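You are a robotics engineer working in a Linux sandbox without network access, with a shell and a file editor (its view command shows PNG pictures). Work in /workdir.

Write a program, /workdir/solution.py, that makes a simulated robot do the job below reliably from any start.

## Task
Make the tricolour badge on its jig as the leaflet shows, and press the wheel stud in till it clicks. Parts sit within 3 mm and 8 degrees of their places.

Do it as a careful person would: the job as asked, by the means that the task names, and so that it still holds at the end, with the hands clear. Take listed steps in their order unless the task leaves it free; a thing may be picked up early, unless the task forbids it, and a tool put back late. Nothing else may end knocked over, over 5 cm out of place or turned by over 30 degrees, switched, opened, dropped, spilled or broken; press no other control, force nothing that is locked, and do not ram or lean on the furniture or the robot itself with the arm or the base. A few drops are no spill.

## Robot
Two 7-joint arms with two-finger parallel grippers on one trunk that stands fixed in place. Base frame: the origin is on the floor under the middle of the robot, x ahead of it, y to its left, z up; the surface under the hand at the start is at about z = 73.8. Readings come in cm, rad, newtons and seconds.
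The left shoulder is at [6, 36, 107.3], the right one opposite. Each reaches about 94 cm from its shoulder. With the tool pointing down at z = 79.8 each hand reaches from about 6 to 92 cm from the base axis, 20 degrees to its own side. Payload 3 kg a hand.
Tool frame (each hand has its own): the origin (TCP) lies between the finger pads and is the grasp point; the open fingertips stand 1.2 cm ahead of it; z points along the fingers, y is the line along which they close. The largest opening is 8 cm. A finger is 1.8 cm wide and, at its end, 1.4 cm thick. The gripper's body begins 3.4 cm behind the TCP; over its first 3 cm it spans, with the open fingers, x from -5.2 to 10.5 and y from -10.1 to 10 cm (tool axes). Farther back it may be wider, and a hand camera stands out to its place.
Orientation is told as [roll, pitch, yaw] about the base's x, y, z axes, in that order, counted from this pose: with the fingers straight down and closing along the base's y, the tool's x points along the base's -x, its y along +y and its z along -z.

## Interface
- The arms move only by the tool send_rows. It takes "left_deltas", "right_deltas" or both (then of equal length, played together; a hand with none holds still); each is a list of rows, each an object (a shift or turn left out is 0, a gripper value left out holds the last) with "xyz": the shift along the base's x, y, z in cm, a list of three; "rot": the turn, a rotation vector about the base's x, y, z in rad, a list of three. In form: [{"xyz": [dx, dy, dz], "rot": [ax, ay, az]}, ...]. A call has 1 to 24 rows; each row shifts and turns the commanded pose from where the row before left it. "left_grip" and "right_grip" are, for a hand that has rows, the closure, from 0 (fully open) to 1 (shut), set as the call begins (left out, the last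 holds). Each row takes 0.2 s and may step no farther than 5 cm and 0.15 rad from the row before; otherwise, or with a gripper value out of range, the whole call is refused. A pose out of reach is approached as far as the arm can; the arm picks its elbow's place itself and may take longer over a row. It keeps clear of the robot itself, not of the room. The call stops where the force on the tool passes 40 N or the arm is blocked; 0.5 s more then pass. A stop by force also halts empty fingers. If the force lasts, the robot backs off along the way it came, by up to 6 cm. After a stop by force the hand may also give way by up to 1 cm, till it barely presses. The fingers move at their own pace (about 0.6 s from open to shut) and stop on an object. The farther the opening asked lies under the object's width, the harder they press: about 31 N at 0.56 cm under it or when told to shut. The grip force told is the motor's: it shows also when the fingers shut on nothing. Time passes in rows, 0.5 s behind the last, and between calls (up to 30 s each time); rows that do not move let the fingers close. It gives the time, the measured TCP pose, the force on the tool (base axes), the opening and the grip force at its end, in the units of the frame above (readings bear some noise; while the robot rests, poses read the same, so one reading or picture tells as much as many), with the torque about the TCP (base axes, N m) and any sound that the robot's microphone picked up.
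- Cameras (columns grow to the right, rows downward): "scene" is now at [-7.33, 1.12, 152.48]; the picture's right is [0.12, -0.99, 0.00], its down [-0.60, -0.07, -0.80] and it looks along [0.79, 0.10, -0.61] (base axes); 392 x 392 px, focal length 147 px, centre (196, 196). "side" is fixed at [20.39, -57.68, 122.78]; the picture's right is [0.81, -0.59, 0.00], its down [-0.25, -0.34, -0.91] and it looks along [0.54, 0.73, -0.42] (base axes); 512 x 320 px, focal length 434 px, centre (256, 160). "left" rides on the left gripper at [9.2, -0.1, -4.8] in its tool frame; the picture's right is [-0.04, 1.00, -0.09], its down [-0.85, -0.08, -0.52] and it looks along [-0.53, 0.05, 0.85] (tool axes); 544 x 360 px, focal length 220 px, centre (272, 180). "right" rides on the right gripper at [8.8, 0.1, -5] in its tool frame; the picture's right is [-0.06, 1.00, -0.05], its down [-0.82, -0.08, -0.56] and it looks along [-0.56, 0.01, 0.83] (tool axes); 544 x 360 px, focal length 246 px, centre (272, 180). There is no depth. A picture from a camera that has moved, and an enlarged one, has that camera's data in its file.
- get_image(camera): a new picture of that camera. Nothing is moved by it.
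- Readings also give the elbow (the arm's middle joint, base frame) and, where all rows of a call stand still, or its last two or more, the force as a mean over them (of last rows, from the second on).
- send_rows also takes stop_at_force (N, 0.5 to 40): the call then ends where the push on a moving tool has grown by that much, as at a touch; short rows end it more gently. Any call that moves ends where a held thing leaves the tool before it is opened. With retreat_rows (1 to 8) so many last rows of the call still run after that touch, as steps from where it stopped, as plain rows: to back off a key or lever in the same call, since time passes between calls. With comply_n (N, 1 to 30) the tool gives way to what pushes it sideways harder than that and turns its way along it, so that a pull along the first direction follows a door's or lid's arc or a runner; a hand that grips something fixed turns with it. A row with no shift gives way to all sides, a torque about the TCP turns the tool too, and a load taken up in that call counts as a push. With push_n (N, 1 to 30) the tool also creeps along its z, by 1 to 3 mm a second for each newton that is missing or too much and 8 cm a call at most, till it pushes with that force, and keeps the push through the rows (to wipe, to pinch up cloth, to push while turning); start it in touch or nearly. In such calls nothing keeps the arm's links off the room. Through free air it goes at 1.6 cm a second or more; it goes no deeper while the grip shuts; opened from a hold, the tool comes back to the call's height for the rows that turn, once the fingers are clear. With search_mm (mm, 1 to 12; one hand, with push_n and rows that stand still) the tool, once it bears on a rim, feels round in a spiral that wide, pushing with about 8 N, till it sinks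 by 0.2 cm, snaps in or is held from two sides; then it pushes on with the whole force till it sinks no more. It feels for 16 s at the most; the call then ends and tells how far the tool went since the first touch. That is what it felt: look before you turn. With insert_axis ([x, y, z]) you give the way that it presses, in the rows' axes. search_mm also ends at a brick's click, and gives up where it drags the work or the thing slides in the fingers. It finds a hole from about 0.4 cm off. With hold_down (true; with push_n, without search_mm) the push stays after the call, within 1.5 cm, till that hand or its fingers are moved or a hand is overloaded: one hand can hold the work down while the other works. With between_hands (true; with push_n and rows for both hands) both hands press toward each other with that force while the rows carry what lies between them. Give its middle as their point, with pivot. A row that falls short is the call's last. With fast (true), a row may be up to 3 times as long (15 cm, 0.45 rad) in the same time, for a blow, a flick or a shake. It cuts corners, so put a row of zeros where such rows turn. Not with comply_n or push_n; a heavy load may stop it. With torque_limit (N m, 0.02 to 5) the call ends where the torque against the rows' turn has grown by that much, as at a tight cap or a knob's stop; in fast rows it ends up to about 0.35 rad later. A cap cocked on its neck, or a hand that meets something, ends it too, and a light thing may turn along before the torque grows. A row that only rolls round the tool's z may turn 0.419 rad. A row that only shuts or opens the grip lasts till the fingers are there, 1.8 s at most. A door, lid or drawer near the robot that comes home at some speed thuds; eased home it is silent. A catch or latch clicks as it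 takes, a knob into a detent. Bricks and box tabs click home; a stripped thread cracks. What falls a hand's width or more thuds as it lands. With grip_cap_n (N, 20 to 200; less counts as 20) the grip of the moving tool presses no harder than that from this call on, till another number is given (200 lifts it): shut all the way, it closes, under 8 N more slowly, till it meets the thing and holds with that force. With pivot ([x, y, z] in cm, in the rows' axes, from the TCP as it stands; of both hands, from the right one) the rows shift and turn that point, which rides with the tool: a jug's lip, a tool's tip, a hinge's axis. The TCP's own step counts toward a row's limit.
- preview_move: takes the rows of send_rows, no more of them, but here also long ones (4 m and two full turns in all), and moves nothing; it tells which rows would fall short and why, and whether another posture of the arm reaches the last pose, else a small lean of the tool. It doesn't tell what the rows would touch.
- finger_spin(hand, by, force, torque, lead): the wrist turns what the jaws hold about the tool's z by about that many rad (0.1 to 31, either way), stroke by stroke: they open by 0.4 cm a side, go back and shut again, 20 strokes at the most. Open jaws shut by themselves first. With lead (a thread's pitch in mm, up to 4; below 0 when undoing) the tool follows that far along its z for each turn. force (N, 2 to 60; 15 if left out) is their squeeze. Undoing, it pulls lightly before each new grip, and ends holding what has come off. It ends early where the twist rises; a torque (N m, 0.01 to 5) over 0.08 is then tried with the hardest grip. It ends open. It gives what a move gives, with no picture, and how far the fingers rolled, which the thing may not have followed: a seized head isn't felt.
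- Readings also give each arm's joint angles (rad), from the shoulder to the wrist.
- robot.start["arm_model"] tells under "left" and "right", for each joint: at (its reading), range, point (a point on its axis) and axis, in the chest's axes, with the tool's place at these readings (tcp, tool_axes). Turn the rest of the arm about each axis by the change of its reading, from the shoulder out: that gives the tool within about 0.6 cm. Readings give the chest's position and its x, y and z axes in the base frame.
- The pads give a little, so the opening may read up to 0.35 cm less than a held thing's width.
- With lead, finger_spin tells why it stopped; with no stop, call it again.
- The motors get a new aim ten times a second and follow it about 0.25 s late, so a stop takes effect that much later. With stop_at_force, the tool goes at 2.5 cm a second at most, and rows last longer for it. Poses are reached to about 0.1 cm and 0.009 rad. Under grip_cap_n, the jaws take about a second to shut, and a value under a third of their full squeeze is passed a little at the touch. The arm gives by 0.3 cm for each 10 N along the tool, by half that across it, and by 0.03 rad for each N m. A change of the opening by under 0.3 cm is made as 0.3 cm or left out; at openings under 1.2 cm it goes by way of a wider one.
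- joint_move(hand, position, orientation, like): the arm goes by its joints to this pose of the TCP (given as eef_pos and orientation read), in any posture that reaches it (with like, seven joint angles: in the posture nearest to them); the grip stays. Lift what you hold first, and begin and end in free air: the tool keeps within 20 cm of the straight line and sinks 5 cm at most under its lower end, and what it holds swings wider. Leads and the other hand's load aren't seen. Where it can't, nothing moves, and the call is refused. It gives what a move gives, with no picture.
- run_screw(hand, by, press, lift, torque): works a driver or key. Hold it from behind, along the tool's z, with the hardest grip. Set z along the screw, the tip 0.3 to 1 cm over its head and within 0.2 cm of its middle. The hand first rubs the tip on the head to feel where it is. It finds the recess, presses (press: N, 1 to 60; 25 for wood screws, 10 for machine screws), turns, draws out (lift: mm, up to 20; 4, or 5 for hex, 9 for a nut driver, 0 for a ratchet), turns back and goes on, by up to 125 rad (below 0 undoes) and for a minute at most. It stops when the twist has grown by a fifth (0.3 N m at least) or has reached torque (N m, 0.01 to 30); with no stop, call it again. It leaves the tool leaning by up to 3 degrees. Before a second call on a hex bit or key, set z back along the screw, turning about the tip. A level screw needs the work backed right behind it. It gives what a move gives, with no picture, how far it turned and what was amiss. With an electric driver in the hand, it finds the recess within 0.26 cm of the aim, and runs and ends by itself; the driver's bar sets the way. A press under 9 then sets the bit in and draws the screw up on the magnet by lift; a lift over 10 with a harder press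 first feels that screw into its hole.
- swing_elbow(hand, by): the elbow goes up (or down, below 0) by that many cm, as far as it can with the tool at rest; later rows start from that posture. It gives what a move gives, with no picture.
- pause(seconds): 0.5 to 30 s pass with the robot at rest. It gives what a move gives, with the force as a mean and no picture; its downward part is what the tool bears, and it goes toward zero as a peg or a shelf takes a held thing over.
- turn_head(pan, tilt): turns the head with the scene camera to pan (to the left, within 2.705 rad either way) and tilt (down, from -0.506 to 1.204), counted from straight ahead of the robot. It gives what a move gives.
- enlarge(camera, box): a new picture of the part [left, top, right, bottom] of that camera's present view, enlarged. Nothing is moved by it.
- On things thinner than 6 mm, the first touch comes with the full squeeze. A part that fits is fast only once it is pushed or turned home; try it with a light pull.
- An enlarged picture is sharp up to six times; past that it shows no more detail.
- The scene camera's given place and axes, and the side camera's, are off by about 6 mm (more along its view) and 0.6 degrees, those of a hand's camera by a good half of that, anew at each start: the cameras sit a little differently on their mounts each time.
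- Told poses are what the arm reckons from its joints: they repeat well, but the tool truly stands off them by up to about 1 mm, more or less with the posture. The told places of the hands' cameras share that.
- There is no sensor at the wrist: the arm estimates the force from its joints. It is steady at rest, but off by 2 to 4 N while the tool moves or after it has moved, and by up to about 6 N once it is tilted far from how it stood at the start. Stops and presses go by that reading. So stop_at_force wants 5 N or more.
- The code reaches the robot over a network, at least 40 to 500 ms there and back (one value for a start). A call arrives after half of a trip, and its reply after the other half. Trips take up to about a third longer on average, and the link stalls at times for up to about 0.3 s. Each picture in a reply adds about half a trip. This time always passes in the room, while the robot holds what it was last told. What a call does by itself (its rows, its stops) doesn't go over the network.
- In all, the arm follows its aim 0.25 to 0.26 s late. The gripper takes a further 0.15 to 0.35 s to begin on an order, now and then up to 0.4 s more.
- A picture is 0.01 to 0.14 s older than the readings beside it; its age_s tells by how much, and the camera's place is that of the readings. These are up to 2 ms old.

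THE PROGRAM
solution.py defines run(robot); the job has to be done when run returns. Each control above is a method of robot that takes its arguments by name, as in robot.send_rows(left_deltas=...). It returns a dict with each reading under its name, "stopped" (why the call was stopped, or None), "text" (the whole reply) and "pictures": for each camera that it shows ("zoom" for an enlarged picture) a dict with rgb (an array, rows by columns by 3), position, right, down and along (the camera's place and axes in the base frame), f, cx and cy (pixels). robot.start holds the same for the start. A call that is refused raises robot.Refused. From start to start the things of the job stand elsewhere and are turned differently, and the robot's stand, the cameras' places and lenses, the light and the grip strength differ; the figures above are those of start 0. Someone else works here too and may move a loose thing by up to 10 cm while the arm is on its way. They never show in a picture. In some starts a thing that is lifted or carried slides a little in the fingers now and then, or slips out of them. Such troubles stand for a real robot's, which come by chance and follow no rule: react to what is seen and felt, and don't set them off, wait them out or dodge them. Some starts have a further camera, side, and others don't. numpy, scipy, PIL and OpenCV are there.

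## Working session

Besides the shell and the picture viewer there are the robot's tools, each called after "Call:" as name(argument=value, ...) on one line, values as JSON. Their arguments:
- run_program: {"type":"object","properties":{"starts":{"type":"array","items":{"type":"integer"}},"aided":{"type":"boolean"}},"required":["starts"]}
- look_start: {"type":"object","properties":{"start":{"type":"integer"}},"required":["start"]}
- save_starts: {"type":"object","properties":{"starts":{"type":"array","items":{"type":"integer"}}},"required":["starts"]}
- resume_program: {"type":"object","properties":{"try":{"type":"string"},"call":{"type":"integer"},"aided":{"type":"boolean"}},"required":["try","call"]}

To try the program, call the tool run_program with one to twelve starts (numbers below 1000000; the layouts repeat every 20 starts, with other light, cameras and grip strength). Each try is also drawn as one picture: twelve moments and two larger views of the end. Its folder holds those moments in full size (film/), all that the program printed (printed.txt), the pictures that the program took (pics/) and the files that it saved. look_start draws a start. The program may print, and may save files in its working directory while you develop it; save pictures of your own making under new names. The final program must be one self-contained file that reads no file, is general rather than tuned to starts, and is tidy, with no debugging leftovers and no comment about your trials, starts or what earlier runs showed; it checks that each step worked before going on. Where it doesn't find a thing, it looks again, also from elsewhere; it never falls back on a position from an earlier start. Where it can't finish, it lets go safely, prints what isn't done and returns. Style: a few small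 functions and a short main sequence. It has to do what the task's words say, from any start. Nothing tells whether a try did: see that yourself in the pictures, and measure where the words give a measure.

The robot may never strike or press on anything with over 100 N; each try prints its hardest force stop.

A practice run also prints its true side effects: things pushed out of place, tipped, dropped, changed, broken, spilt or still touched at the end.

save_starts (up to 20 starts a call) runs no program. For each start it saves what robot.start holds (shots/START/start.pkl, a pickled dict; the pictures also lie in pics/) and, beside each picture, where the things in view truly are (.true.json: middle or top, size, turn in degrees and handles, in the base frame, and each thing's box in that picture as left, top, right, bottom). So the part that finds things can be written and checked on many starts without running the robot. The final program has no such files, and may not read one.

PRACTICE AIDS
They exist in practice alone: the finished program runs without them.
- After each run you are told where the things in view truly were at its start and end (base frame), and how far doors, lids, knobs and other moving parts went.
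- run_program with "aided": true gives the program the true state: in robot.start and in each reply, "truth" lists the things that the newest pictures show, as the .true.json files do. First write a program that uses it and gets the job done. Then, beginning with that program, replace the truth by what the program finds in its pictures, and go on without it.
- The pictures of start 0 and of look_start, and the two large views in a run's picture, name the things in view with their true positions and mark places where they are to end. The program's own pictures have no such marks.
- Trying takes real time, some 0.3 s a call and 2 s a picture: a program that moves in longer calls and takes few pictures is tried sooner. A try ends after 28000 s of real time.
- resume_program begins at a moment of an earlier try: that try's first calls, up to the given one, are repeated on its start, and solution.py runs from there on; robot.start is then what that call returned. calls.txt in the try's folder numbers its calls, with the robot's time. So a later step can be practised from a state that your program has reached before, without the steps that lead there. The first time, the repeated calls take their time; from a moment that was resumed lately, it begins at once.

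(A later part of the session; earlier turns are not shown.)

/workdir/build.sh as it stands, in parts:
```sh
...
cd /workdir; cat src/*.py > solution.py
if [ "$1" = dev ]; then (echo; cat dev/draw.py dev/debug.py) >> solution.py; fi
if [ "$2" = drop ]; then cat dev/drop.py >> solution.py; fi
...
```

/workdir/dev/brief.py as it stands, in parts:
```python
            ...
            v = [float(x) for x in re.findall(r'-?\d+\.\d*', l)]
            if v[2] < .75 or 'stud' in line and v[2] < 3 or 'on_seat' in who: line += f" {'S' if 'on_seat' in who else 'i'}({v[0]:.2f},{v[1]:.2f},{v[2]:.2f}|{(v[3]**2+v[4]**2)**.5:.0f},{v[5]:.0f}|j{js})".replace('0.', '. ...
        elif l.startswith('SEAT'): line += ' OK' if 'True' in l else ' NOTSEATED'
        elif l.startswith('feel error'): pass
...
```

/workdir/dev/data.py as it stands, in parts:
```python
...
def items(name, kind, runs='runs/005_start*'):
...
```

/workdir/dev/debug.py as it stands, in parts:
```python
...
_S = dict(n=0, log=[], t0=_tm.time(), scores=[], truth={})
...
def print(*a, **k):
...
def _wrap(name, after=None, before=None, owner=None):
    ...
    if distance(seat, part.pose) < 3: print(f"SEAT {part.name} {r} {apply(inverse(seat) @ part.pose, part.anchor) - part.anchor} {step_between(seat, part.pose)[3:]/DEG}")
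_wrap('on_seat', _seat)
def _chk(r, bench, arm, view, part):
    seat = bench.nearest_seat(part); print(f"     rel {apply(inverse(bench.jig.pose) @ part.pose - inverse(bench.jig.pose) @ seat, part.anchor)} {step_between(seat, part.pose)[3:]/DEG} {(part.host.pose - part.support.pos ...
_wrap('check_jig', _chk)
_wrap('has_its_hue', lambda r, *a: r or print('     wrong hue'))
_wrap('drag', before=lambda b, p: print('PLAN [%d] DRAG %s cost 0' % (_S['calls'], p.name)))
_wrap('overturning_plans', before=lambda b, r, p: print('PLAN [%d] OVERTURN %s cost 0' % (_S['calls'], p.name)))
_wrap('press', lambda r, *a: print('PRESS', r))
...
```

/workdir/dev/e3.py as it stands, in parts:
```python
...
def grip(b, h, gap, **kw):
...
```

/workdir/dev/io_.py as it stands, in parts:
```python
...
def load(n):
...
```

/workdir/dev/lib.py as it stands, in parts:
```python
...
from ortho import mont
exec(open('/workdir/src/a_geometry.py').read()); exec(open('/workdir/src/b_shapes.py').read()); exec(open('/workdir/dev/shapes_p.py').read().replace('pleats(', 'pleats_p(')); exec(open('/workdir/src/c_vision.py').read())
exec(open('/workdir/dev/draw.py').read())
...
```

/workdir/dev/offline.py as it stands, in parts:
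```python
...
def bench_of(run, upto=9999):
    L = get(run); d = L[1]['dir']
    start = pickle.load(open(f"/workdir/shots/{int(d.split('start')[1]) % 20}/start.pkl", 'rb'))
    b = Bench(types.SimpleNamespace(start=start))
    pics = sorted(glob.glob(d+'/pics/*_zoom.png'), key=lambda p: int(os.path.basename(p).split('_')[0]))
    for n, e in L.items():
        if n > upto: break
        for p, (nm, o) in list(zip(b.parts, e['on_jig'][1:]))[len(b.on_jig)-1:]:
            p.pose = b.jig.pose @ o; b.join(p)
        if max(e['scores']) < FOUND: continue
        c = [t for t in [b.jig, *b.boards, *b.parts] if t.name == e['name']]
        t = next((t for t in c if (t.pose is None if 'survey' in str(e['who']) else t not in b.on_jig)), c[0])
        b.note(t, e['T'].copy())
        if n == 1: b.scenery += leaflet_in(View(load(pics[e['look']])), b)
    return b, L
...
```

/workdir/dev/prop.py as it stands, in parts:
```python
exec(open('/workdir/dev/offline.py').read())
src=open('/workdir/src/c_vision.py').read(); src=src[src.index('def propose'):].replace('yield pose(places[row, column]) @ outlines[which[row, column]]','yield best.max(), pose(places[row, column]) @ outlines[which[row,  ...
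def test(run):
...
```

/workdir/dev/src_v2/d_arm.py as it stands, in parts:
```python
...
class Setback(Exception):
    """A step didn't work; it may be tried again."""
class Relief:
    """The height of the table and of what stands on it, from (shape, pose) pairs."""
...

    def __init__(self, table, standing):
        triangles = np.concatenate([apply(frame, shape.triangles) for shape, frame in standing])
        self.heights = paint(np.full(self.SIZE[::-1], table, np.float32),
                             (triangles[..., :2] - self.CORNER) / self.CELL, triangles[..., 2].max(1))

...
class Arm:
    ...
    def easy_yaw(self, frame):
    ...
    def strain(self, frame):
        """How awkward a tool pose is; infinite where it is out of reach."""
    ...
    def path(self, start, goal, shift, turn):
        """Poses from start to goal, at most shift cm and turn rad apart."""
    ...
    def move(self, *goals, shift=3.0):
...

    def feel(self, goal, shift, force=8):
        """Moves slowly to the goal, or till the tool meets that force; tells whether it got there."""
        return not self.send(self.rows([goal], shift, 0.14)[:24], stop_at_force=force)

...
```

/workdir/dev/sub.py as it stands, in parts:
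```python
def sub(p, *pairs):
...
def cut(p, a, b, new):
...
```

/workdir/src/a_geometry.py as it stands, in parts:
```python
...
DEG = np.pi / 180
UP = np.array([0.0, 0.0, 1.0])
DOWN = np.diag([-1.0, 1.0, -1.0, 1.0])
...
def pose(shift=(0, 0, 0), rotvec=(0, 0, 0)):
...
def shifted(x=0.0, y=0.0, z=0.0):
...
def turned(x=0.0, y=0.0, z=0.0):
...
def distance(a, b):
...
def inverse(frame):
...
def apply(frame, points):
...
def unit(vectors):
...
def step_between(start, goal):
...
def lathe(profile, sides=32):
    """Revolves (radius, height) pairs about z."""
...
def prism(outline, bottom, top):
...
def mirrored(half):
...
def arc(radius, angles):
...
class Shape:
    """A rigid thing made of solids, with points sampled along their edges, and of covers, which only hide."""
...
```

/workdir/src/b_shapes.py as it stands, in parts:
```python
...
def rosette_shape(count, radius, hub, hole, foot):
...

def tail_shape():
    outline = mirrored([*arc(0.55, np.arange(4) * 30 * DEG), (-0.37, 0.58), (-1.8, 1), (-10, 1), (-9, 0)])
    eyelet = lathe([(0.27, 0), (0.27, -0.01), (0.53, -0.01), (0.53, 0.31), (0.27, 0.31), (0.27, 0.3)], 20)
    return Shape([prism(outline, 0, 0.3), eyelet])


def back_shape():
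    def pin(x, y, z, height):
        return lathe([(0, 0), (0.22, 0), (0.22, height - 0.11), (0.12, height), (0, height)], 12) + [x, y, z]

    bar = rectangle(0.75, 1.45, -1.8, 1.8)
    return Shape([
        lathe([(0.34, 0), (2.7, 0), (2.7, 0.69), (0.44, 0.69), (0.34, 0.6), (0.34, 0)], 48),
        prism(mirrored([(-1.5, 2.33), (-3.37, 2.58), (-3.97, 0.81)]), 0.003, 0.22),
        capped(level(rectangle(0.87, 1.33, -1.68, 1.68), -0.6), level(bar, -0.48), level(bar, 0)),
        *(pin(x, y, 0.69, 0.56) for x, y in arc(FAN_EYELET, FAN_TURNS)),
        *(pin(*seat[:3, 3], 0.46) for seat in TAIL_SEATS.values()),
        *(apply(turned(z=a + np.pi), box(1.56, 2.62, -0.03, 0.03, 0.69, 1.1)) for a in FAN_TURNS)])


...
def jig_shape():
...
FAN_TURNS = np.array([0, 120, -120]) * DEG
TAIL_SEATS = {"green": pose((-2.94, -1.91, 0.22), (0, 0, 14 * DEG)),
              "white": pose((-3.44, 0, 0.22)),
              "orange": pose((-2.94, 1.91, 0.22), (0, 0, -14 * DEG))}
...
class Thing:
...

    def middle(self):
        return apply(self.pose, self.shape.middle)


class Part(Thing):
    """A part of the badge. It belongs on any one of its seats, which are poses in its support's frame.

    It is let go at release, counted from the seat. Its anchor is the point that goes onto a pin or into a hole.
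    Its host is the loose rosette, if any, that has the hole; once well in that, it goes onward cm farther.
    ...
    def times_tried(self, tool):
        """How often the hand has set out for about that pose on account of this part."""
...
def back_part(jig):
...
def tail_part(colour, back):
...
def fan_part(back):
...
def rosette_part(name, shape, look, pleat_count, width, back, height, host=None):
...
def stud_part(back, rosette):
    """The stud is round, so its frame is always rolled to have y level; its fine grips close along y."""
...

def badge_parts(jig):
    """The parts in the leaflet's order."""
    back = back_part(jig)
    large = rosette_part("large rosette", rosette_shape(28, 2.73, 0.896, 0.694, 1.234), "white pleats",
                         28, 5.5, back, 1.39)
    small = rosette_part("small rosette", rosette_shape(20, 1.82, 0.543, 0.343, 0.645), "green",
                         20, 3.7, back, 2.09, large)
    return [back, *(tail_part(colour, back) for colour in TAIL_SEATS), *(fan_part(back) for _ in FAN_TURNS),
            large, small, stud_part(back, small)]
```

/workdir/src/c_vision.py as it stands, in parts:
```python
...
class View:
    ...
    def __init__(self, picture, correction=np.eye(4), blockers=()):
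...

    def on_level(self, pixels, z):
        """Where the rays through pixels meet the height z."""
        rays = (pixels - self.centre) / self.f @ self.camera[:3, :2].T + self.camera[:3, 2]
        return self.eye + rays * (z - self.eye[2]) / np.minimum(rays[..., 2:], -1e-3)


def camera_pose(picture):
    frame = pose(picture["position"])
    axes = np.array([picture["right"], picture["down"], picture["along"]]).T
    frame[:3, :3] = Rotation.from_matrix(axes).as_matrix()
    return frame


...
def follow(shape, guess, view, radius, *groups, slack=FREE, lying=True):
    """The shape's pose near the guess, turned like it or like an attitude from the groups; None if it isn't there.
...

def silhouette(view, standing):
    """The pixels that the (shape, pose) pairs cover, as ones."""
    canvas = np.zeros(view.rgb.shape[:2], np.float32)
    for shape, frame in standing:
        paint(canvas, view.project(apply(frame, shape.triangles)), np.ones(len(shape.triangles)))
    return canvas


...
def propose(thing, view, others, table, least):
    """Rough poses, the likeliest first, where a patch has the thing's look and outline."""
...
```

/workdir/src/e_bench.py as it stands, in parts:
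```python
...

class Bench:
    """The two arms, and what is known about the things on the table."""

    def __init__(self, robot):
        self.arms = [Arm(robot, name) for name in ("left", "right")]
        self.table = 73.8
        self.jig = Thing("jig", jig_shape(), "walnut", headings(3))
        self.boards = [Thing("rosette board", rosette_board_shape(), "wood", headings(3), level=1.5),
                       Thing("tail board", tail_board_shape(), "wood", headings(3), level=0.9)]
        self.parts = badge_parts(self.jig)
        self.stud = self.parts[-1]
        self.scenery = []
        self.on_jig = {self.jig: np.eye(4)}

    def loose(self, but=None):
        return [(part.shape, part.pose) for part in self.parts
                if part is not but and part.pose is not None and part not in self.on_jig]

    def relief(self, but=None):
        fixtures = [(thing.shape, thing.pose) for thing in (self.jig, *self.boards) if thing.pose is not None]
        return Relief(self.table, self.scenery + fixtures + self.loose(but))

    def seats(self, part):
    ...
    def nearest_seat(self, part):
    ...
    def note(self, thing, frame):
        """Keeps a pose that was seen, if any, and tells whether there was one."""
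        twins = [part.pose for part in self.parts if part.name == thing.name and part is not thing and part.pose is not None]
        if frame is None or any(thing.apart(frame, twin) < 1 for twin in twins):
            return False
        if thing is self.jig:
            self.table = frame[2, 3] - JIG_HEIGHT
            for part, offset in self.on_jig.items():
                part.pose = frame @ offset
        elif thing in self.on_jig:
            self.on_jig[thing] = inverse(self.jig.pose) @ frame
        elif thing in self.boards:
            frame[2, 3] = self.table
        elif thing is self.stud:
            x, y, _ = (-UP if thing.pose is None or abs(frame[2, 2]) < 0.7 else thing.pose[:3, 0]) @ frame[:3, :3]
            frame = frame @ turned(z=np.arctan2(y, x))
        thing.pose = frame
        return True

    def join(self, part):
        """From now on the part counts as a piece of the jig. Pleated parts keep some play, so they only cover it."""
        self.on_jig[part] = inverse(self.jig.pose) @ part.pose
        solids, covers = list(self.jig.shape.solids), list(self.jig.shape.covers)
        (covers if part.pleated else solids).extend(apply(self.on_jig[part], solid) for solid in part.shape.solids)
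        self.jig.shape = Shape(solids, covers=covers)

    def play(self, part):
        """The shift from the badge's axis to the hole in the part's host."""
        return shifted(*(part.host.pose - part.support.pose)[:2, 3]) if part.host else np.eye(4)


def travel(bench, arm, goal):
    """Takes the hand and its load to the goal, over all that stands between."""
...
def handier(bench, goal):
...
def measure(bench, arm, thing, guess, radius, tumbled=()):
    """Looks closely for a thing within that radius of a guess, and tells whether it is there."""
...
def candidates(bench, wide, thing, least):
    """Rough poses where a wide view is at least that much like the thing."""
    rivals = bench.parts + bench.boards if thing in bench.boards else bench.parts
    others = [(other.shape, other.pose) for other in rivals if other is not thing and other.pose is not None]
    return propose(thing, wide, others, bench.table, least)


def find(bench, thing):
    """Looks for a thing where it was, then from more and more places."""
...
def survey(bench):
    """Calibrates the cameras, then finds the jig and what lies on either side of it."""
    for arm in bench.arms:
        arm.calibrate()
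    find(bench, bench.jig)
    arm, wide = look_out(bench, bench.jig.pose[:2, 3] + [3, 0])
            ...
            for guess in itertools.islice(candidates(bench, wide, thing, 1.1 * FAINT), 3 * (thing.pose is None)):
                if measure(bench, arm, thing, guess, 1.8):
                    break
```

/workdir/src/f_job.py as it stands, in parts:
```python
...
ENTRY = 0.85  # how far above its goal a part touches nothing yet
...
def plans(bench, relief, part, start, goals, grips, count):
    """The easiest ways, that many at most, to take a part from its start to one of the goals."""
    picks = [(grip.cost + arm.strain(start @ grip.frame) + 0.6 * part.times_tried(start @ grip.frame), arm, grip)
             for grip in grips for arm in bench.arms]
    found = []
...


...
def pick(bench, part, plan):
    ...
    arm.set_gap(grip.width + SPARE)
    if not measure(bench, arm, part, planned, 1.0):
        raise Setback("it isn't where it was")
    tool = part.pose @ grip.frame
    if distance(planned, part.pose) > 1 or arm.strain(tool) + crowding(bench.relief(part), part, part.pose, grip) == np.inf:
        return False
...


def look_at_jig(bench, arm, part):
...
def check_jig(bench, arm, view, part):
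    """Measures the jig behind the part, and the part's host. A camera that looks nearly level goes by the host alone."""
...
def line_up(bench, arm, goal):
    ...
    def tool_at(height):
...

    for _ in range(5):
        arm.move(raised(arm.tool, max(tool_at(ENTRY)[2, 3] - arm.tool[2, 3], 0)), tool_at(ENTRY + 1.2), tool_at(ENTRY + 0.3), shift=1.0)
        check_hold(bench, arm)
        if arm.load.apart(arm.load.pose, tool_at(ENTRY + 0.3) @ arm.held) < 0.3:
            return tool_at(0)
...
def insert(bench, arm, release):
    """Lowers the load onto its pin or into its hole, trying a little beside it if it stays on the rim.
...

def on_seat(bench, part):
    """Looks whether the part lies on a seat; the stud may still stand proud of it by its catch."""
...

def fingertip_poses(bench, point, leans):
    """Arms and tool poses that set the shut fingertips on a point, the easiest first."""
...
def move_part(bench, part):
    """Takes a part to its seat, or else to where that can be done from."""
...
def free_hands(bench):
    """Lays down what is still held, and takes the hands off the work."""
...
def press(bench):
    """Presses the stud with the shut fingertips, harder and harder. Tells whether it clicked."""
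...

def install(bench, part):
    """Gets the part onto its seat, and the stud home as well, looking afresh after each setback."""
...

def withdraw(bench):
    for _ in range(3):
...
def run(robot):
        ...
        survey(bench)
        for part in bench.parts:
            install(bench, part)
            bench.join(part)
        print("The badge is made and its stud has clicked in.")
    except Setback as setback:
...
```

```bash
cd /workdir && cp -r src dev/src_v3 && cat > /tmp/e.py <<'EOF'
exec(open('dev/sub.py').read())
cut('src/b_shapes.py', 'def tail_shape', 'def back_shape', '''def tail_shape():
    outline = mirrored([*arc(0.58, np.arange(4) * 30 * DEG), (-0.37, 0.585), (-1.8, 1), (-10, 1), (-9, 0)])
    eyelet = lathe([(0.27, 0.3), (0.53, 0.3), (0.53, 0.31), (0.27, 0.31), (0.27, 0.3), (0.53, 0.3)], 20)
    return Shape([prism(outline, 0.295, 0.3), eyelet], covers=[prism(outline, 0, 0.29)])


''')
cut('src/b_shapes.py', 'def badge_parts', None, '''def badge_layers(jig):
    """The parts in the leaflet's order, with those together that lie side by side."""
    back = back_part(jig)
    large = rosette_part("large rosette", rosette_shape(28, 2.73, 0.896, 0.694, 1.234), "white pleats",
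                         28, 5.5, back, 1.39)
    small = rosette_part("small rosette", rosette_shape(20, 1.82, 0.543, 0.343, 0.645), "green",
                         20, 3.7, back, 2.09, large)
    return [[back], [tail_part(colour, back) for colour in TAIL_SEATS], [fan_part(back) for _ in FAN_TURNS],
            [large], [small], [stud_part(back, small)]]


''')
cut('src/c_vision.py', '\n    def on_level', '\n\ndef camera_pose', '')
sub('src/e_bench.py',
('''        self.parts = badge_parts(self.jig)
''', '''        self.layers = badge_layers(self.jig)
        self.parts = list(itertools.chain(*self.layers))
'''),
('''    def loose(self, but=None):
        return [(part.shape, part.pose) for part in self.parts
                if part is not but and part.pose is not None and part not in self.on_jig]

    def relief(self, but=None):
        fixtures = [(thing.shape, thing.pose) for thing in (self.jig, *self.boards) if thing.pose is not None]
        return Relief(self.table, self.scenery + fixtures + self.loose(but))
''', '''    def loose_parts(self):
        return [part for part in self.parts if part.pose is not None and part not in self.on_jig]

    def relief(self, but=None):
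        return Relief(self.table, self.scenery + standing([self.jig, *self.boards, *self.loose_parts()], but))
'''),
('''        elif thing in self.boards:
            frame[2, 3] = self.table
''', '''        elif thing in self.boards:
            frame[2, 3] = self.table
            for part in filter(thing.bears, self.loose_parts()):
                part.pose = frame @ inverse(thing.pose) @ part.pose
'''),
('''class Bench:
''', '''def standing(things, but):
    """(shape, pose) pairs of the things whose pose is known."""
    return [(thing.shape, thing.pose) for thing in things if thing is not but and thing.pose is not None]


class Bench:
'''),
('''    others = [(other.shape, other.pose) for other in rivals if other is not thing and other.pose is not None]
    return propose(thing, wide, others, bench.table, least)
''', '''    return propose(thing, wide, standing(rivals, thing), bench.table, least)
'''),
('''                if measure(bench, arm, thing, guess, 1.8):
                    break
''', '''                if measure(bench, arm, thing, guess, 1.8):
                    break
    for thing in bench.boards + bench.parts:
        if thing.pose is None:
            with suppress(Setback):
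                find(bench, thing)
'''))
cut('src/e_bench.py', '    def join(self', '    def play', '''    def set_joined(self, part, joined):
        """A joined part counts as a piece of the jig. Pleated parts keep some play, so they only cover it."""
        self.on_jig[part] = inverse(self.jig.pose) @ part.pose
        if not joined:
            del self.on_jig[part]
        solids, covers = jig_shape().solids, []
        for piece, offset in list(self.on_jig.items())[1:]:
            (covers if piece.pleated else solids).extend(apply(offset, solid) for solid in piece.shape.solids)
            covers.extend(apply(offset, solid) for solid in piece.shape.covers)
        self.jig.shape = Shape(solids, covers=covers)

''')
sub('src/b_shapes.py', ('''    def middle(self):
        return apply(self.pose, self.shape.middle)
''', '''    def middle(self):
        return apply(self.pose, self.shape.middle)

    def bears(self, other):
        """Whether the other thing was last seen over this one."""
        known = self.pose is not None and other.pose is not None
        return known and (abs(apply(inverse(self.pose), other.middle())) < self.shape.vertices.max(0))[:2].all()
'''))
sub('src/c_vision.py', ('def silhouette(view, standing):', 'def silhouette(view, bodies):'), ('    for shape, frame in standing:\n', '    for shape, frame in bodies:\n'))
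sub('src/d_arm.py', ('def __init__(self, table, standing):', 'def __init__(self, table, bodies):'), ('for shape, frame in standing])', 'for shape, frame in bodies])'))
EOF
python /tmp/e.py; grep -n "fan" runs/017_start35/log.txt | grep -n PLAN
```

```text
4:208:PLAN [208] fan right cost 2.26 grip [2.46 0.   1.32] w 2.96 c 0.24 pick [ 71.42 -12.24  77.74  -0.     0.     1.46] place [75.78  1.01 80.33  0.01  0.   -0.62] real 329
11:236:PLAN [230] fan left cost 1.23 grip [2.46 0.   1.32] w 2.96 c 0.24 pick [ 64.62 -11.48  77.77   0.     0.    -1.68] place [76.28  5.34 80.36  0.    0.01  0.43] real 376
18:264:PLAN [252] fan right cost 6.05 grip [ 2.12 -1.27  1.3 ] w 2.96 c 2.47 pick [ 78.08 -14.19  77.71   0.16  -0.06   1.24] place [79.29  1.58 80.22  0.15 -0.08  1.02] real 435
42:375:PLAN [326] fan left cost 2.51 grip [2.46 0.21 1.54] w 2.96 c 1.22 pick [53.46  0.34 76.2  -0.07  0.16  0.39] place [79.64  3.01 80.51 -0.17  0.02  1.47] real 710
```

```bash
cd /workdir && sed -n 270,312p runs/017_start35/log.txt | cut -c1-190
```

```text
  #098 insert/check_hold fan: [0.47 0.47] [77.15  3.19 81.52] tilt 0.7 yaw -9.6 d [-0.1   0.04  0.12]
  #099 check_hold/check_jig jig: [0.42 0.4 ] [77.32  3.2  78.21] tilt 0.2 yaw -5.9 d [0.03 0.15 0.05]
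     rel [-0.18 -0.19  2.6 ] [-0.13  0.44 -4.23] 
  #100 line_up/check_hold fan: [0.46 0.46] [77.37  3.2  80.1 ] tilt 0.2 yaw -5.2 d [ 0.06  0.07 -0.02]
  #101 check_hold/check_jig jig: [0.45 0.44] [77.32  3.18 78.2 ] tilt 0.3 yaw -5.9 d [ 0.   -0.02 -0.01]
     rel [0.04 0.03 1.21] [-0.01 -0.16  0.12] 
     [264] t=438.7 right 3 rows {'stop_at_force': 8} -> [79.49  1.79 81.01] F [-0.8, -0.3, -1.8] gap 2.79  
     feel error [ 0.02  0.04  0.01 -0.09 -0.06  0.13]
     [265] t=440.0 right 3 rows {'stop_at_force': 8} -> [79.4   1.76 80.76] F [-2.3, 0.8, -0.9] gap 2.79  
     feel error [-0.07  0.01  0.04 -0.03  0.42  0.1 ]
     [266] t=441.3 right 3 rows {'stop_at_force': 8} -> [79.52  1.78 80.77] F [-1.7, -1.2, 4.0] gap 2.79  
     feel error [ 0.05  0.03  0.34  0.01 -0.24 -0.4 ]
     [267] t=443.3 right 6 rows {'stop_at_force': 8} -> [79.58  1.74 80.69] F [-2.5, -0.4, 0.2] gap 2.79 STOP stopped in row 6 (right hand): the force on the tool changed by as much as was a
     feel error [ 0.11 -0.01  0.54  0.27 -0.12  0.27]
  #102 insert/check_hold fan: [0.5] [77.46  3.24 79.53] tilt 3.7 yaw -4.3 d [0.04 0.07 0.02]
  #103 check_hold/check_jig jig: [0.47 0.47] [77.26  3.16 78.27] tilt 0.0 yaw -5.7 d [-0.06 -0.02  0.07]
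     rel [0.19 0.13 0.59] [ 3.61 -0.93  0.87] 
  #104 line_up/check_hold fan: [0.48 0.48] [77.12  3.25 80.11] tilt 0.4 yaw -5.4 d [-0.05 -0.04 -0.17]
  #105 check_hold/check_jig jig: [0.45 0.44] [77.27  3.15 78.27] tilt 0.1 yaw -6.0 d [ 0.01 -0.01 -0.  ]
     rel [-0.17  0.09  1.16] [-0.42 -0.03  0.07] 
     [271] t=453.4 right 3 rows {'stop_at_force': 8} -> [79.44  1.69 81.21] F [0.7, -0.8, -2.4] gap 2.79  
     feel error [-0.05 -0.14 -0.05  0.14 -0.07  0.1 ]
     [272] t=454.3 right 3 rows {'stop_at_force': 8} -> [79.43  1.7  81.2 ] F [0.5, -0.9, -2.3] gap 2.79  
     feel error [-0.06 -0.13  0.22  0.14 -0.07  0.1 ]
     [273] t=456.1 right 5 rows {'stop_at_force': 8} -> [79.32  1.72 80.84] F [-0.9, -0.4, -0.4] gap 2.79  
     feel error [-0.17 -0.11  0.14  0.3  -0.03  0.11]
     [274] t=457.4 right 4 rows {'stop_at_force': 8} -> [79.37  1.76 80.71] F [-1.2, 0.4, 2.2] gap 2.79 STOP stopped in row 3 (right hand): the force on the tool changed by as much as was as
     feel error [-0.12 -0.07  0.3   0.14 -0.07  0.1 ]
  #106 insert/check_hold fan: [0.48 0.48] [77.24  3.22 79.55] tilt 1.2 yaw -5.3 d [0.03 0.03 0.21]
  #107 check_hold/check_jig jig: [0.44 0.45] [77.25  3.15 78.29] tilt 0.1 yaw -5.8 d [-0.02  0.    0.02]
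     rel [-0.02  0.07  0.58] [ 1.14 -0.44  0.04] 
  #108 line_up/check_hold fan: [0.49 0.49] [76.95  2.94 80.1 ] tilt 0.5 yaw -5.4 d [-0.03 -0.05 -0.03]
  #109 check_hold/check_jig jig: [0.5] [77.28  3.14 78.24] tilt 0.1 yaw -6.0 d [ 0.04 -0.01 -0.05]
     rel [-0.32 -0.24  1.16] [-0.36  0.22  0.07] 
  #110 line_up/check_hold fan: [0.53] [77.06  2.98 80.57] tilt 0.3 yaw -5.3 d [ 0.02  0.05 -0.01]
  #111 check_hold/check_jig jig: [0.51] [77.29  3.18 78.23] tilt 0.2 yaw -6.0 d [ 0.01  0.03 -0.01]
     rel [-0.21 -0.22  1.66] [-0.17 -0.08  0.16] 
  #112 line_up/check_hold fan: [0.47 0.47] [77.08  3.04 80.15] tilt 0.1 yaw -5.6 d [0.01 0.02 0.04]
  #113 check_hold/check_jig jig: [0.47 0.45] [77.28  3.16 78.25] tilt 0.2 yaw -5.9 d [-0.01 -0.02  0.02]
     rel [-0.2  -0.15  1.22] [ 0.09 -0.14 -0.19] 
     [282] t=472.3 right 3 rows {'stop_at_force': 8} -> [79.17  1.5  81.14] F [-0.1, 0.6, -1.6] gap 2.79  
     feel error [-0.2  -0.1   0.12  0.19 -0.2  -0.3 ]
     [283] t=473.4 right 4 rows {'stop_at_force': 8} -> [79.15  1.52 81.03] F [-0.9, 0.5, -1.7] gap 2.79  
```

```bash
cd /workdir && sed -n 264,268p runs/017_start35/calls.txt | cut -c1-300; cat > /tmp/f.py <<'EOF'
import re, glob, numpy as np, pickle, types, sys
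sys.path.insert(0,'/workdir')
exec(''.join(open(f).read() for f in sorted(glob.glob('/workdir/dev/src_v3/*.py'))))
start = pickle.load(open("/workdir/shots/15/start.pkl", 'rb'))
b = Bench(types.SimpleNamespace(start=start))
np.set_printoptions(suppress=True, precision=2, linewidth=200)
rows=[]
for f in sorted(glob.glob('/workdir/runs/01[2-7]*/log.txt')):
    L=open(f).read().split('\n')
    for i,l in enumerate(L):
        m=re.match(r'PLAN \[(\d+)\] (.*) (left|right) cost.*place \[([^]]*)\]', l)
        if not m: continue
        c=np.array(m[4].split(),float); arm=b.arms[m[3]=='right']
        T=pose(c[:3], (*c[3:5], 0)) @ turned(z=c[5]) @ DOWN
        tw = T[:3,3]-20.7*T[:3,2]-arm.shoulder; al=tw@T[:3,2]; st=np.hypot(al, np.sqrt(tw@tw-al**2)-8.8)
        seen=False
        for k in L[i+1:]:
            if k.startswith('PLAN'): break
            if 'line_up' in k: seen=True
            if seen and 'feel error' in k:
                e=np.array(k.split('[')[1].strip(']').split(),float); rows.append((st, np.linalg.norm(e[:3]), c[5]-arm.easy_yaw(T), f.split('/')[-2], m[2], m[3])); break
rows.sort()
for r in rows[-28:]: print(round(r[0],1), round(r[1],2), round(r[2],2), *r[3:])
print(len(rows), np.percentile([r[1] for r in rows],[50,90,99]))
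EOF
python /tmp/f.py
```

```text
264 438.7 s send_rows
265 440.0 s send_rows
266 441.3 s send_rows
267 443.3 s send_rows
268 443.5 s enlarge
67.7 0.08 -1.5 017_start33 fan left
67.9 0.11 0.1 014_start26 fan right
68.2 0.05 0.02 014_start29 small rosette right
68.3 0.08 0.06 017_start35 fan left
68.4 0.06 -0.07 014_start29 large rosette right
68.4 0.06 -0.85 014_start29 fan right
68.4 0.07 -1.33 017_start34 back left
68.6 0.09 0.3 017_start34 fan right
68.7 0.05 -1.91 017_start31 fan right
68.8 0.1 -0.24 017_start28 large rosette left
68.9 0.02 -0.69 014_start28 back left
69.0 0.02 -0.25 014_start28 large rosette left
69.1 0.04 -0.83 014_start30 fan right
69.1 0.04 -0.86 017_start35 large rosette right
69.2 0.14 -2.56 017_start35 back left
69.2 0.07 -0.59 017_start35 small rosette right
70.3 0.12 0.24 014_start29 fan right
70.4 0.04 -1.89 017_start35 fan right
70.4 0.09 1.96 017_start28 small rosette right
70.5 0.13 1.96 014_start28 small rosette right
70.5 0.04 1.49 017_start28 fan right
70.6 0.07 1.49 014_start28 fan right
70.6 0.07 -0.57 017_start33 small rosette right
71.1 0.05 -2.48 014_start29 back left
71.2 0.09 0.87 014_start28 fan left
71.2 0.07 0.86 017_start28 fan left
71.2 0.05 -0.24 017_start35 fan right
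71.2 0.08 1.11 017_start35 fan left
120 [0.07 0.11 0.14]
```

```bash
cd /workdir && cat > /tmp/e.py <<'EOF'
exec(open('dev/sub.py').read())
sub('src/e_bench.py', ('''        self.on_jig[part] = inverse(self.jig.pose) @ part.pose
        if not joined:
            del self.on_jig[part]
''', '''        self.on_jig.pop(part, None)
        if joined:
            self.on_jig[part] = inverse(self.jig.pose) @ part.pose
'''))
cut('src/f_job.py', 'def on_seat', 'def fingertip_poses', '''def sighting(bench, part, side):
    """Looks at a part on the jig from one side.

    Returns how well that view tells each direction, the anchor's miss weighted by that, and the turn off the seat.
    """
    viewpoint = bench.jig.pose @ shifted(-4, side, 8.5) @ DOWN
    arm = handier(bench, viewpoint)
    travel(bench, arm, viewpoint)
    view = look_at_jig(bench, arm, part)
    if not bench.note(part, follow(part.shape, bench.nearest_seat(part), view, 1.0, part.attitudes)):
        raise Setback("it isn't where it was put")
    check_jig(bench, arm, view, part)
    seat = bench.nearest_seat(part)
    ray = unit(apply(seat, part.anchor) - view.eye)
    trust = np.eye(3) - 0.98 * np.outer(ray, ray)
    return trust, trust @ apply(part.pose - seat, part.anchor), step_between(seat, part.pose)[3:]


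def on_seat(bench, part):
    """Looks from two sides whether the part lies on a seat; the stud may still stand proud of it by its catch."""
    if distance(part.pose, bench.nearest_seat(part)) > 2:
        return False
    trusts, misses, turns = zip(*(sighting(bench, part, side) for side in (-5, 5)))
    miss, turn = np.linalg.solve(sum(trusts), sum(misses)), np.mean(turns, 0)
    swing = np.linalg.norm(np.cross(turn, part.shape.middle - part.anchor))
    if max(np.hypot(*miss[:2]), miss[2], swing) > (0.37 if part is bench.stud else 0.27) or max(abs(turn)) > 7 * DEG:
        return False
    has_play = part.host or any(other.host is part for other in bench.parts)
    settled = pose(part.anchor, turns[1] * UP) @ pose(np.negative(part.anchor))
    part.pose = shifted(*miss[:2] * bool(has_play)) @ bench.nearest_seat(part) @ settled
    return True


''')
cut('src/f_job.py', 'def install', 'def withdraw', '''def look_afresh(bench, part):
    """Frees the hands, then finds the jig, the board that the part lay on, and the part."""
    free_hands(bench)
    find(bench, bench.jig)
    for board in bench.boards:
        if board.bears(part):
            with suppress(Setback):
                find(bench, board)
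    find(bench, part)


def install(bench, part):
    """Gets the part onto its seat, and the stud home as well. Tells whether it was there already."""
    lost = part.pose is None
    for attempt in range(20):
        try:
            if lost:
                look_afresh(bench, part)
                lost = False
            if not on_seat(bench, part):
                move_part(bench, part)
            elif part is not bench.stud or press(bench):
                return attempt == 0
        except Setback as setback:
            print(f"{part.name}: {setback}; trying again")
            lost = True
    raise Setback(f"the {part.name} isn't in its place")


def build_layer(bench, layer):
    """Installs parts that lie side by side, going round till each has been seen in place since the last was handled."""
    sound = 0
    for part in 5 * layer:
        bench.set_joined(part, False)
        sound = sound + 1 if install(bench, part) else 1
        bench.set_joined(part, True)
        if sound == len(layer):
            return
    raise Setback(f"the {layer[0].name} and its neighbours don't stay in their places")


''')
sub('src/f_job.py', ('''        for part in bench.parts:
            install(bench, part)
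            bench.join(part)
''', '''        for layer in bench.layers:
            build_layer(bench, layer)
'''),
('''    if not measure(bench, arm, part, planned, 1.0):
        raise Setback("it isn't where it was")
    tool = part.pose @ grip.frame
    if distance(planned, part.pose) > 1 or arm.strain(tool)''', '''    if not measure(bench, arm, part, planned, 1.0) or distance(planned, part.pose) > 1:
        raise Setback("it isn't where it was")
    tool = part.pose @ grip.frame
    if arm.strain(tool)'''),
('''tool_at(ENTRY + 0.3), shift=1.0)
''', '''tool_at(ENTRY + 0.3), shift=1.0)
        arm.settle(tool_at(ENTRY + 0.3))
'''),
('0.6 * part.times_tried(start @ grip.frame)', 'part.times_tried(start @ grip.frame)'))
sub('src/d_arm.py', ('''    def feel(self''', '''    def settle(self, goal):
        """Makes up for what a move has missed."""
        for _ in range(3):
            if distance(self.tool, goal) > 0.15:
                self.move(goal, shift=0.15)

    def feel(self'''))
sub('dev/debug.py', ('''_wrap('on_seat', _seat)
''', '''_wrap('on_seat', _seat)
def _sight(r, bench, part, side):
    if side > 0:
        q = _S['sight']; print('TRI', part.name, np.linalg.solve(q[0] + r[0], q[1] + r[1]), (q[2] + r[2]) / 2 / DEG)
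    _S['sight'] = r
_wrap('sighting', _sight)
'''))
sub('dev/offline.py', ('b.join(p)', 'b.set_joined(p, True)'))
sub('dev/brief.py', ('''            if v[2] < .75 or 'stud' in line and v[2] < 3 or 'on_seat' in who:''', '''            if 'sighting' not in who and (v[2] < .75 or 'stud' in line and v[2] < 3 or 'on_seat' in who):'''),
('''        elif l.startswith('SEAT')''', '''        elif l.startswith('TRI'):
            v = [float(x) for x in re.findall(r'-?\\d+\\.\\d*', l)]
            line += f" S({(v[0]**2+v[1]**2)**.5:.2f},{v[2]:.2f}|{(v[3]**2+v[4]**2)**.5:.0f},{v[5]:.0f}|j{js})".replace('0.', '.')
        elif l.startswith('SEAT')'''))
EOF
python /tmp/e.py; grep -n "join" dev/*.py | grep -v "\.join(" ; grep -n "b.join\|on_level" dev/replay.py dev/prop.py dev/rescore.py dev/draw.py; ./build.sh dev
```

```text
dev/brief.py:31:        elif l.startswith('joint_move'): line += ' jm'
dev/debug.py:69:            if n == 'joint_move': print('     joint_move', r['time'], r[k['hand']+'_joint angles'], r['stopped'])
dev/e3.py:16:            print(h, k, b.last[h+'_eef_pos'], b.last[h+'_joint angles'])
dev/offline.py:11:            p.pose = b.jig.pose @ o; b.set_joined(p, True)
```

Call:
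run_program(starts=[37,38,39,34])

```text
start 37: the program ran to its end; ended at 571 s after 370 calls; force stops 0; side effects: none; picture: runs/018_start37/film.png
truly, at the start (base frame, cm): badge back middle [79.0, 23.7, 75.9], turned -137.0 degrees; badge tail middle [60.2, 21.2, 76.8], turned -85.0 degrees; badge tail middle [60.7, 26.0, 76.8], turned -94.0 degrees; badge tail middle [62.5, 30.6, 76.8], turned -121.0 degrees; pleated fan middle [57.7, -6.5, 76.9], turned -108.0 degrees; pleated fan middle [64.2, -8.6, 76.9], turned -108.0 degrees; pleated fan middle [70.7, -10.7, 76.9], turned -108.0 degrees; large rosette middle [52.9, -21.0, 76.0], turned -60.0 degrees; small rosette middle [60.3, -19.7, 76.4], turned -67.0 degrees; wheel stud middle [70.1, -23.3, 76.9], turned 98.0 degrees; rosette board middle [62.9, -13.2, 76.6], turned -108.0 degrees; tail board middle [65.3, 25.1, 75.7], turned -105.0 degrees; white t-shirt middle [65.7, -49.6, 78.7], its own corners (two of the hem, then the upper outer ends) [[66.3, -43.4, 75.3], [66.1, -49.7, 75.3], [56.0, -52.6, 75.3], [74.0, -45.5, 75.3]], the middle of its top edge [64.5, -58.6, 75.5], 19% lying open; laundry tray middle [65.2, -49.4, 77.5], turned -95.0 degrees; badge jig middle [68.7, 6.5, 76.9], turned -98.0 degrees
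truly, at the end (base frame, cm): badge back middle [73.2, 5.8, 78.6], turned -98.0 degrees; badge tail middle [66.8, 9.9, 78.7], turned -113.0 degrees; badge tail middle [65.7, 6.9, 78.7], turned -98.0 degrees; badge tail middle [65.9, 3.9, 78.7], turned -85.0 degrees; pleated fan middle [72.4, 3.7, 79.3], turned 143.0 degrees; pleated fan middle [76.2, 5.4, 79.3], turned -97.0 degrees; pleated fan middle [72.9, 7.9, 79.3], turned 23.0 degrees; large rosette middle [73.8, 5.6, 79.8], turned -60.0 degrees; small rosette middle [73.9, 5.7, 80.5], turned -61.0 degrees; wheel stud middle [73.8, 5.7, 80.2], turned -155.0 degrees; white t-shirt middle [65.7, -49.6, 78.7], its own corners (two of the hem, then the upper outer ends) [[66.3, -43.4, 75.3], [66.1, -49.7, 75.3], [56.0, -52.6, 75.3], [74.0, -45.5, 75.3]], the middle of its top edge [64.5, -58.6, 75.5], 19% lying open; laundry tray middle [65.2, -49.4, 77.5], turned -95.0 degrees; tail board middle [65.3, 25.0, 75.7], turned -105.0 degrees
The badge is made and its stud has clicked in.

start 38: the program ran to its end; ended at 474 s after 342 calls; force stops 0; side effects: none; picture: runs/018_start38/film.png
truly, at the start (base frame, cm): badge back middle [65.5, 25.8, 76.6], turned 22.0 degrees; badge tail middle [55.6, 14.4, 76.6], turned -80.0 degrees; badge tail middle [53.3, 24.0, 76.6], turned 87.0 degrees; badge tail middle [55.1, 19.6, 76.6], turned -81.0 degrees; pleated fan middle [53.8, -12.8, 76.8], turned -92.0 degrees; pleated fan middle [60.6, -13.0, 76.8], turned -92.0 degrees; pleated fan middle [67.4, -13.2, 76.8], turned -92.0 degrees; large rosette middle [48.9, -23.1, 75.9], turned -94.0 degrees; small rosette middle [56.6, -21.2, 76.3], turned 59.0 degrees; wheel stud middle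 [53.7, -28.9, 75.5], turned 56.0 degrees; tail board middle [58.8, 20.6, 75.6], turned -76.0 degrees; rosette board middle [60.7, -17.8, 76.5], turned -92.0 degrees; flag middle [66.5, 54.1, 76.5], its own corners [[63.8, 46.4, 75.1], [60.5, 56.0, 74.8], [60.8, 62.6, 74.8], [76.1, 51.0, 74.8]], 36% lying open; badge jig middle [59.5, 0.8, 76.8], turned -89.0 degrees; white t-shirt middle [66.0, -55.2, 78.5], its own corners (two of the hem, then the upper outer ends) [[65.8, -49.0, 75.2], [66.4, -55.3, 75.2], [56.7, -59.3, 75.2], [73.7, -50.1, 75.2]], the middle of its top edge [65.9, -64.3, 75.4], 19% lying open; laundry tray middle [65.4, -55.1, 77.4], turned -89.0 degrees
truly, at the end (base frame, cm): badge back middle [64.1, 0.8, 78.5], turned -89.0 degrees; badge tail middle [57.2, 3.8, 78.6], turned -103.0 degrees; badge tail middle [56.6, 0.7, 78.6], turned -89.0 degrees; badge tail middle [57.3, -2.4, 78.6], turned -75.0 degrees; pleated fan middle [63.5, 2.9, 79.2], turned 31.0 degrees; pleated fan middle [63.6, -1.3, 79.2], turned 150.0 degrees; pleated fan middle [67.1, 1.0, 79.2], turned -89.0 degrees; large rosette middle [64.8, 0.9, 79.6], turned -88.0 degrees; small rosette middle [64.8, 0.8, 80.3], turned 56.0 degrees; wheel stud middle [64.8, 0.9, 80.1], turned 147.0 degrees; white t-shirt middle [66.0, -55.2, 78.5], its own corners (two of the hem, then the upper outer ends) [[65.8, -49.0, 75.2], [66.4, -55.3, 75.2], [56.7, -59.3, 75.2], [73.7, -50.1, 75.2]], the middle of its top edge [65.9, -64.3, 75.4], 19% lying open; tail board middle [58.8, 20.6, 75.6], turned -76.0 degrees; flag middle [66.5, 54.1, 76.5], its own corners [[63.8, 46.4, 75.1], [60.5, 56.0, 74.8], [60.8, 62.6, 74.8], [76.1, 51.0, 74.8]], 36% lying open; laundry tray middle [65.4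, -55.1, 77.4], turned -89.0 degrees; rosette board middle [60.7, -17.8, 76.5], turned -92.0 degrees
The badge is made and its stud has clicked in.

start 39: the program ran to its end; ended at 743 s after 499 calls; force stops 0; side effects: none; picture: runs/018_start39/film.png
truly, at the start (base frame, cm): badge back middle [76.7, 26.7, 74.7], turned -111.0 degrees; badge tail middle [65.6, 20.6, 75.1], turned -99.0 degrees; badge tail middle [64.6, 15.9, 75.1], turned 64.0 degrees; badge tail middle [65.5, 25.4, 75.1], turned -98.0 degrees; pleated fan middle [61.7, -15.2, 75.2], turned -80.0 degrees; pleated fan middle [68.4, -14.0, 75.2], turned -67.0 degrees; pleated fan middle [74.9, -12.6, 75.2], turned -25.0 degrees; large rosette middle [58.3, -22.0, 74.4], turned -151.0 degrees; small rosette middle [67.6, -25.3, 74.6], turned 35.0 degrees; wheel stud middle [77.7, -20.1, 75.2], turned 8.0 degrees; tail board middle [69.7, 20.2, 74.0], turned -97.0 degrees; badge jig middle [71.1, 2.2, 75.2], turned -93.0 degrees; rosette board middle [69.4, -18.7, 74.9], turned -80.0 degrees
truly, at the end (base frame, cm): badge back middle [75.6, 1.9, 76.9], turned -93.0 degrees; badge tail middle [68.9, 5.3, 77.0], turned -107.0 degrees; badge tail middle [68.1, 2.3, 77.0], turned -93.0 degrees; badge tail middle [68.6, -0.8, 77.0], turned -79.0 degrees; pleated fan middle [74.9, -0.2, 77.6], turned 146.0 degrees; pleated fan middle [78.7, 1.6, 77.6], turned -92.0 degrees; pleated fan middle [75.1, 4.0, 77.6], turned 27.0 degrees; large rosette middle [76.3, 1.8, 78.1], turned -155.0 degrees; small rosette middle [76.3, 1.8, 78.8], turned 36.0 degrees; wheel stud middle [76.2, 1.8, 78.5], turned -173.0 degrees; white t-shirt middle [73.0, -54.1, 77.0],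 its own corners (two of the hem, then the upper outer ends) [[73.3, -47.9, 73.6], [73.4, -54.3, 73.6], [63.3, -57.5, 73.6], [81.0, -49.7, 73.6]], the middle of its top edge [72.1, -63.2, 73.8], 19% lying open
The badge is made and its stud has clicked in.

start 34: the program ran to its end; ended at 699 s after 414 calls; force stops 0; side effects: none; picture: runs/018_start34/film.png
truly, at the start (base frame, cm): badge back middle [74.0, 10.6, 75.6], turned 91.0 degrees; badge tail middle [60.8, 12.7, 76.0], turned 71.0 degrees; badge tail middle [62.1, 22.0, 76.0], turned -115.0 degrees; badge tail middle [62.1, 17.0, 76.0], turned -99.0 degrees; pleated fan middle [58.0, -20.4, 76.2], turned -73.0 degrees; pleated fan middle [64.5, -18.3, 76.2], turned -73.0 degrees; pleated fan middle [71.0, -16.3, 76.2], turned -73.0 degrees; large rosette middle [55.4, -27.5, 75.3], turned 68.0 degrees; small rosette middle [69.6, -29.3, 75.7], turned 158.0 degrees; wheel stud middle [53.7, -20.4, 76.1], turned -162.0 degrees; tail board middle [65.9, 17.0, 74.9], turned -94.0 degrees; badge jig middle [66.9, -1.0, 76.2], turned -91.0 degrees; rosette board middle [66.1, -22.9, 75.9], turned -73.0 degrees; flag middle [75.7, 52.0, 75.9], its own corners [[72.7, 44.4, 74.5], [69.8, 54.1, 74.1], [70.3, 60.6, 74.1], [85.2, 48.5, 74.2]], 36% lying open
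truly, at the end (base frame, cm): badge back middle [71.5, -1.0, 77.9], turned -90.0 degrees; badge tail middle [64.6, 2.1, 77.9], turned -105.0 degrees; badge tail middle [64.0, -1.0, 77.9], turned -90.0 degrees; badge tail middle [64.5, -4.0, 77.9], turned -77.0 degrees; pleated fan middle [70.9, 1.1, 78.6], turned 30.0 degrees; pleated fan middle [74.6, -1.0, 78.6], turned -91.0 degrees; pleated fan middle [70.9, -3.1, 78.6], turned 147.0 degrees; large rosette middle [72.2, -1.0, 79.0], turned 152.0 degrees; small rosette middle [72.2, -1.0, 79.7], turned 143.0 degrees; wheel stud middle [72.1, -1.0, 79.5], turned -60.0 degrees; rosette board middle [58.9, -17.5, 75.9], turned -89.0 degrees; white t-shirt middle [71.4, -57.2, 77.9], its own corners (two of the hem, then the upper outer ends) [[71.4, -51.0, 74.6], [71.8, -57.3, 74.6], [61.9, -61.0, 74.6], [79.2, -52.4, 74.6]], the middle of its top edge [71.0, -66.3, 74.8], 19% lying open
The badge is made and its stud has clicked in.
```

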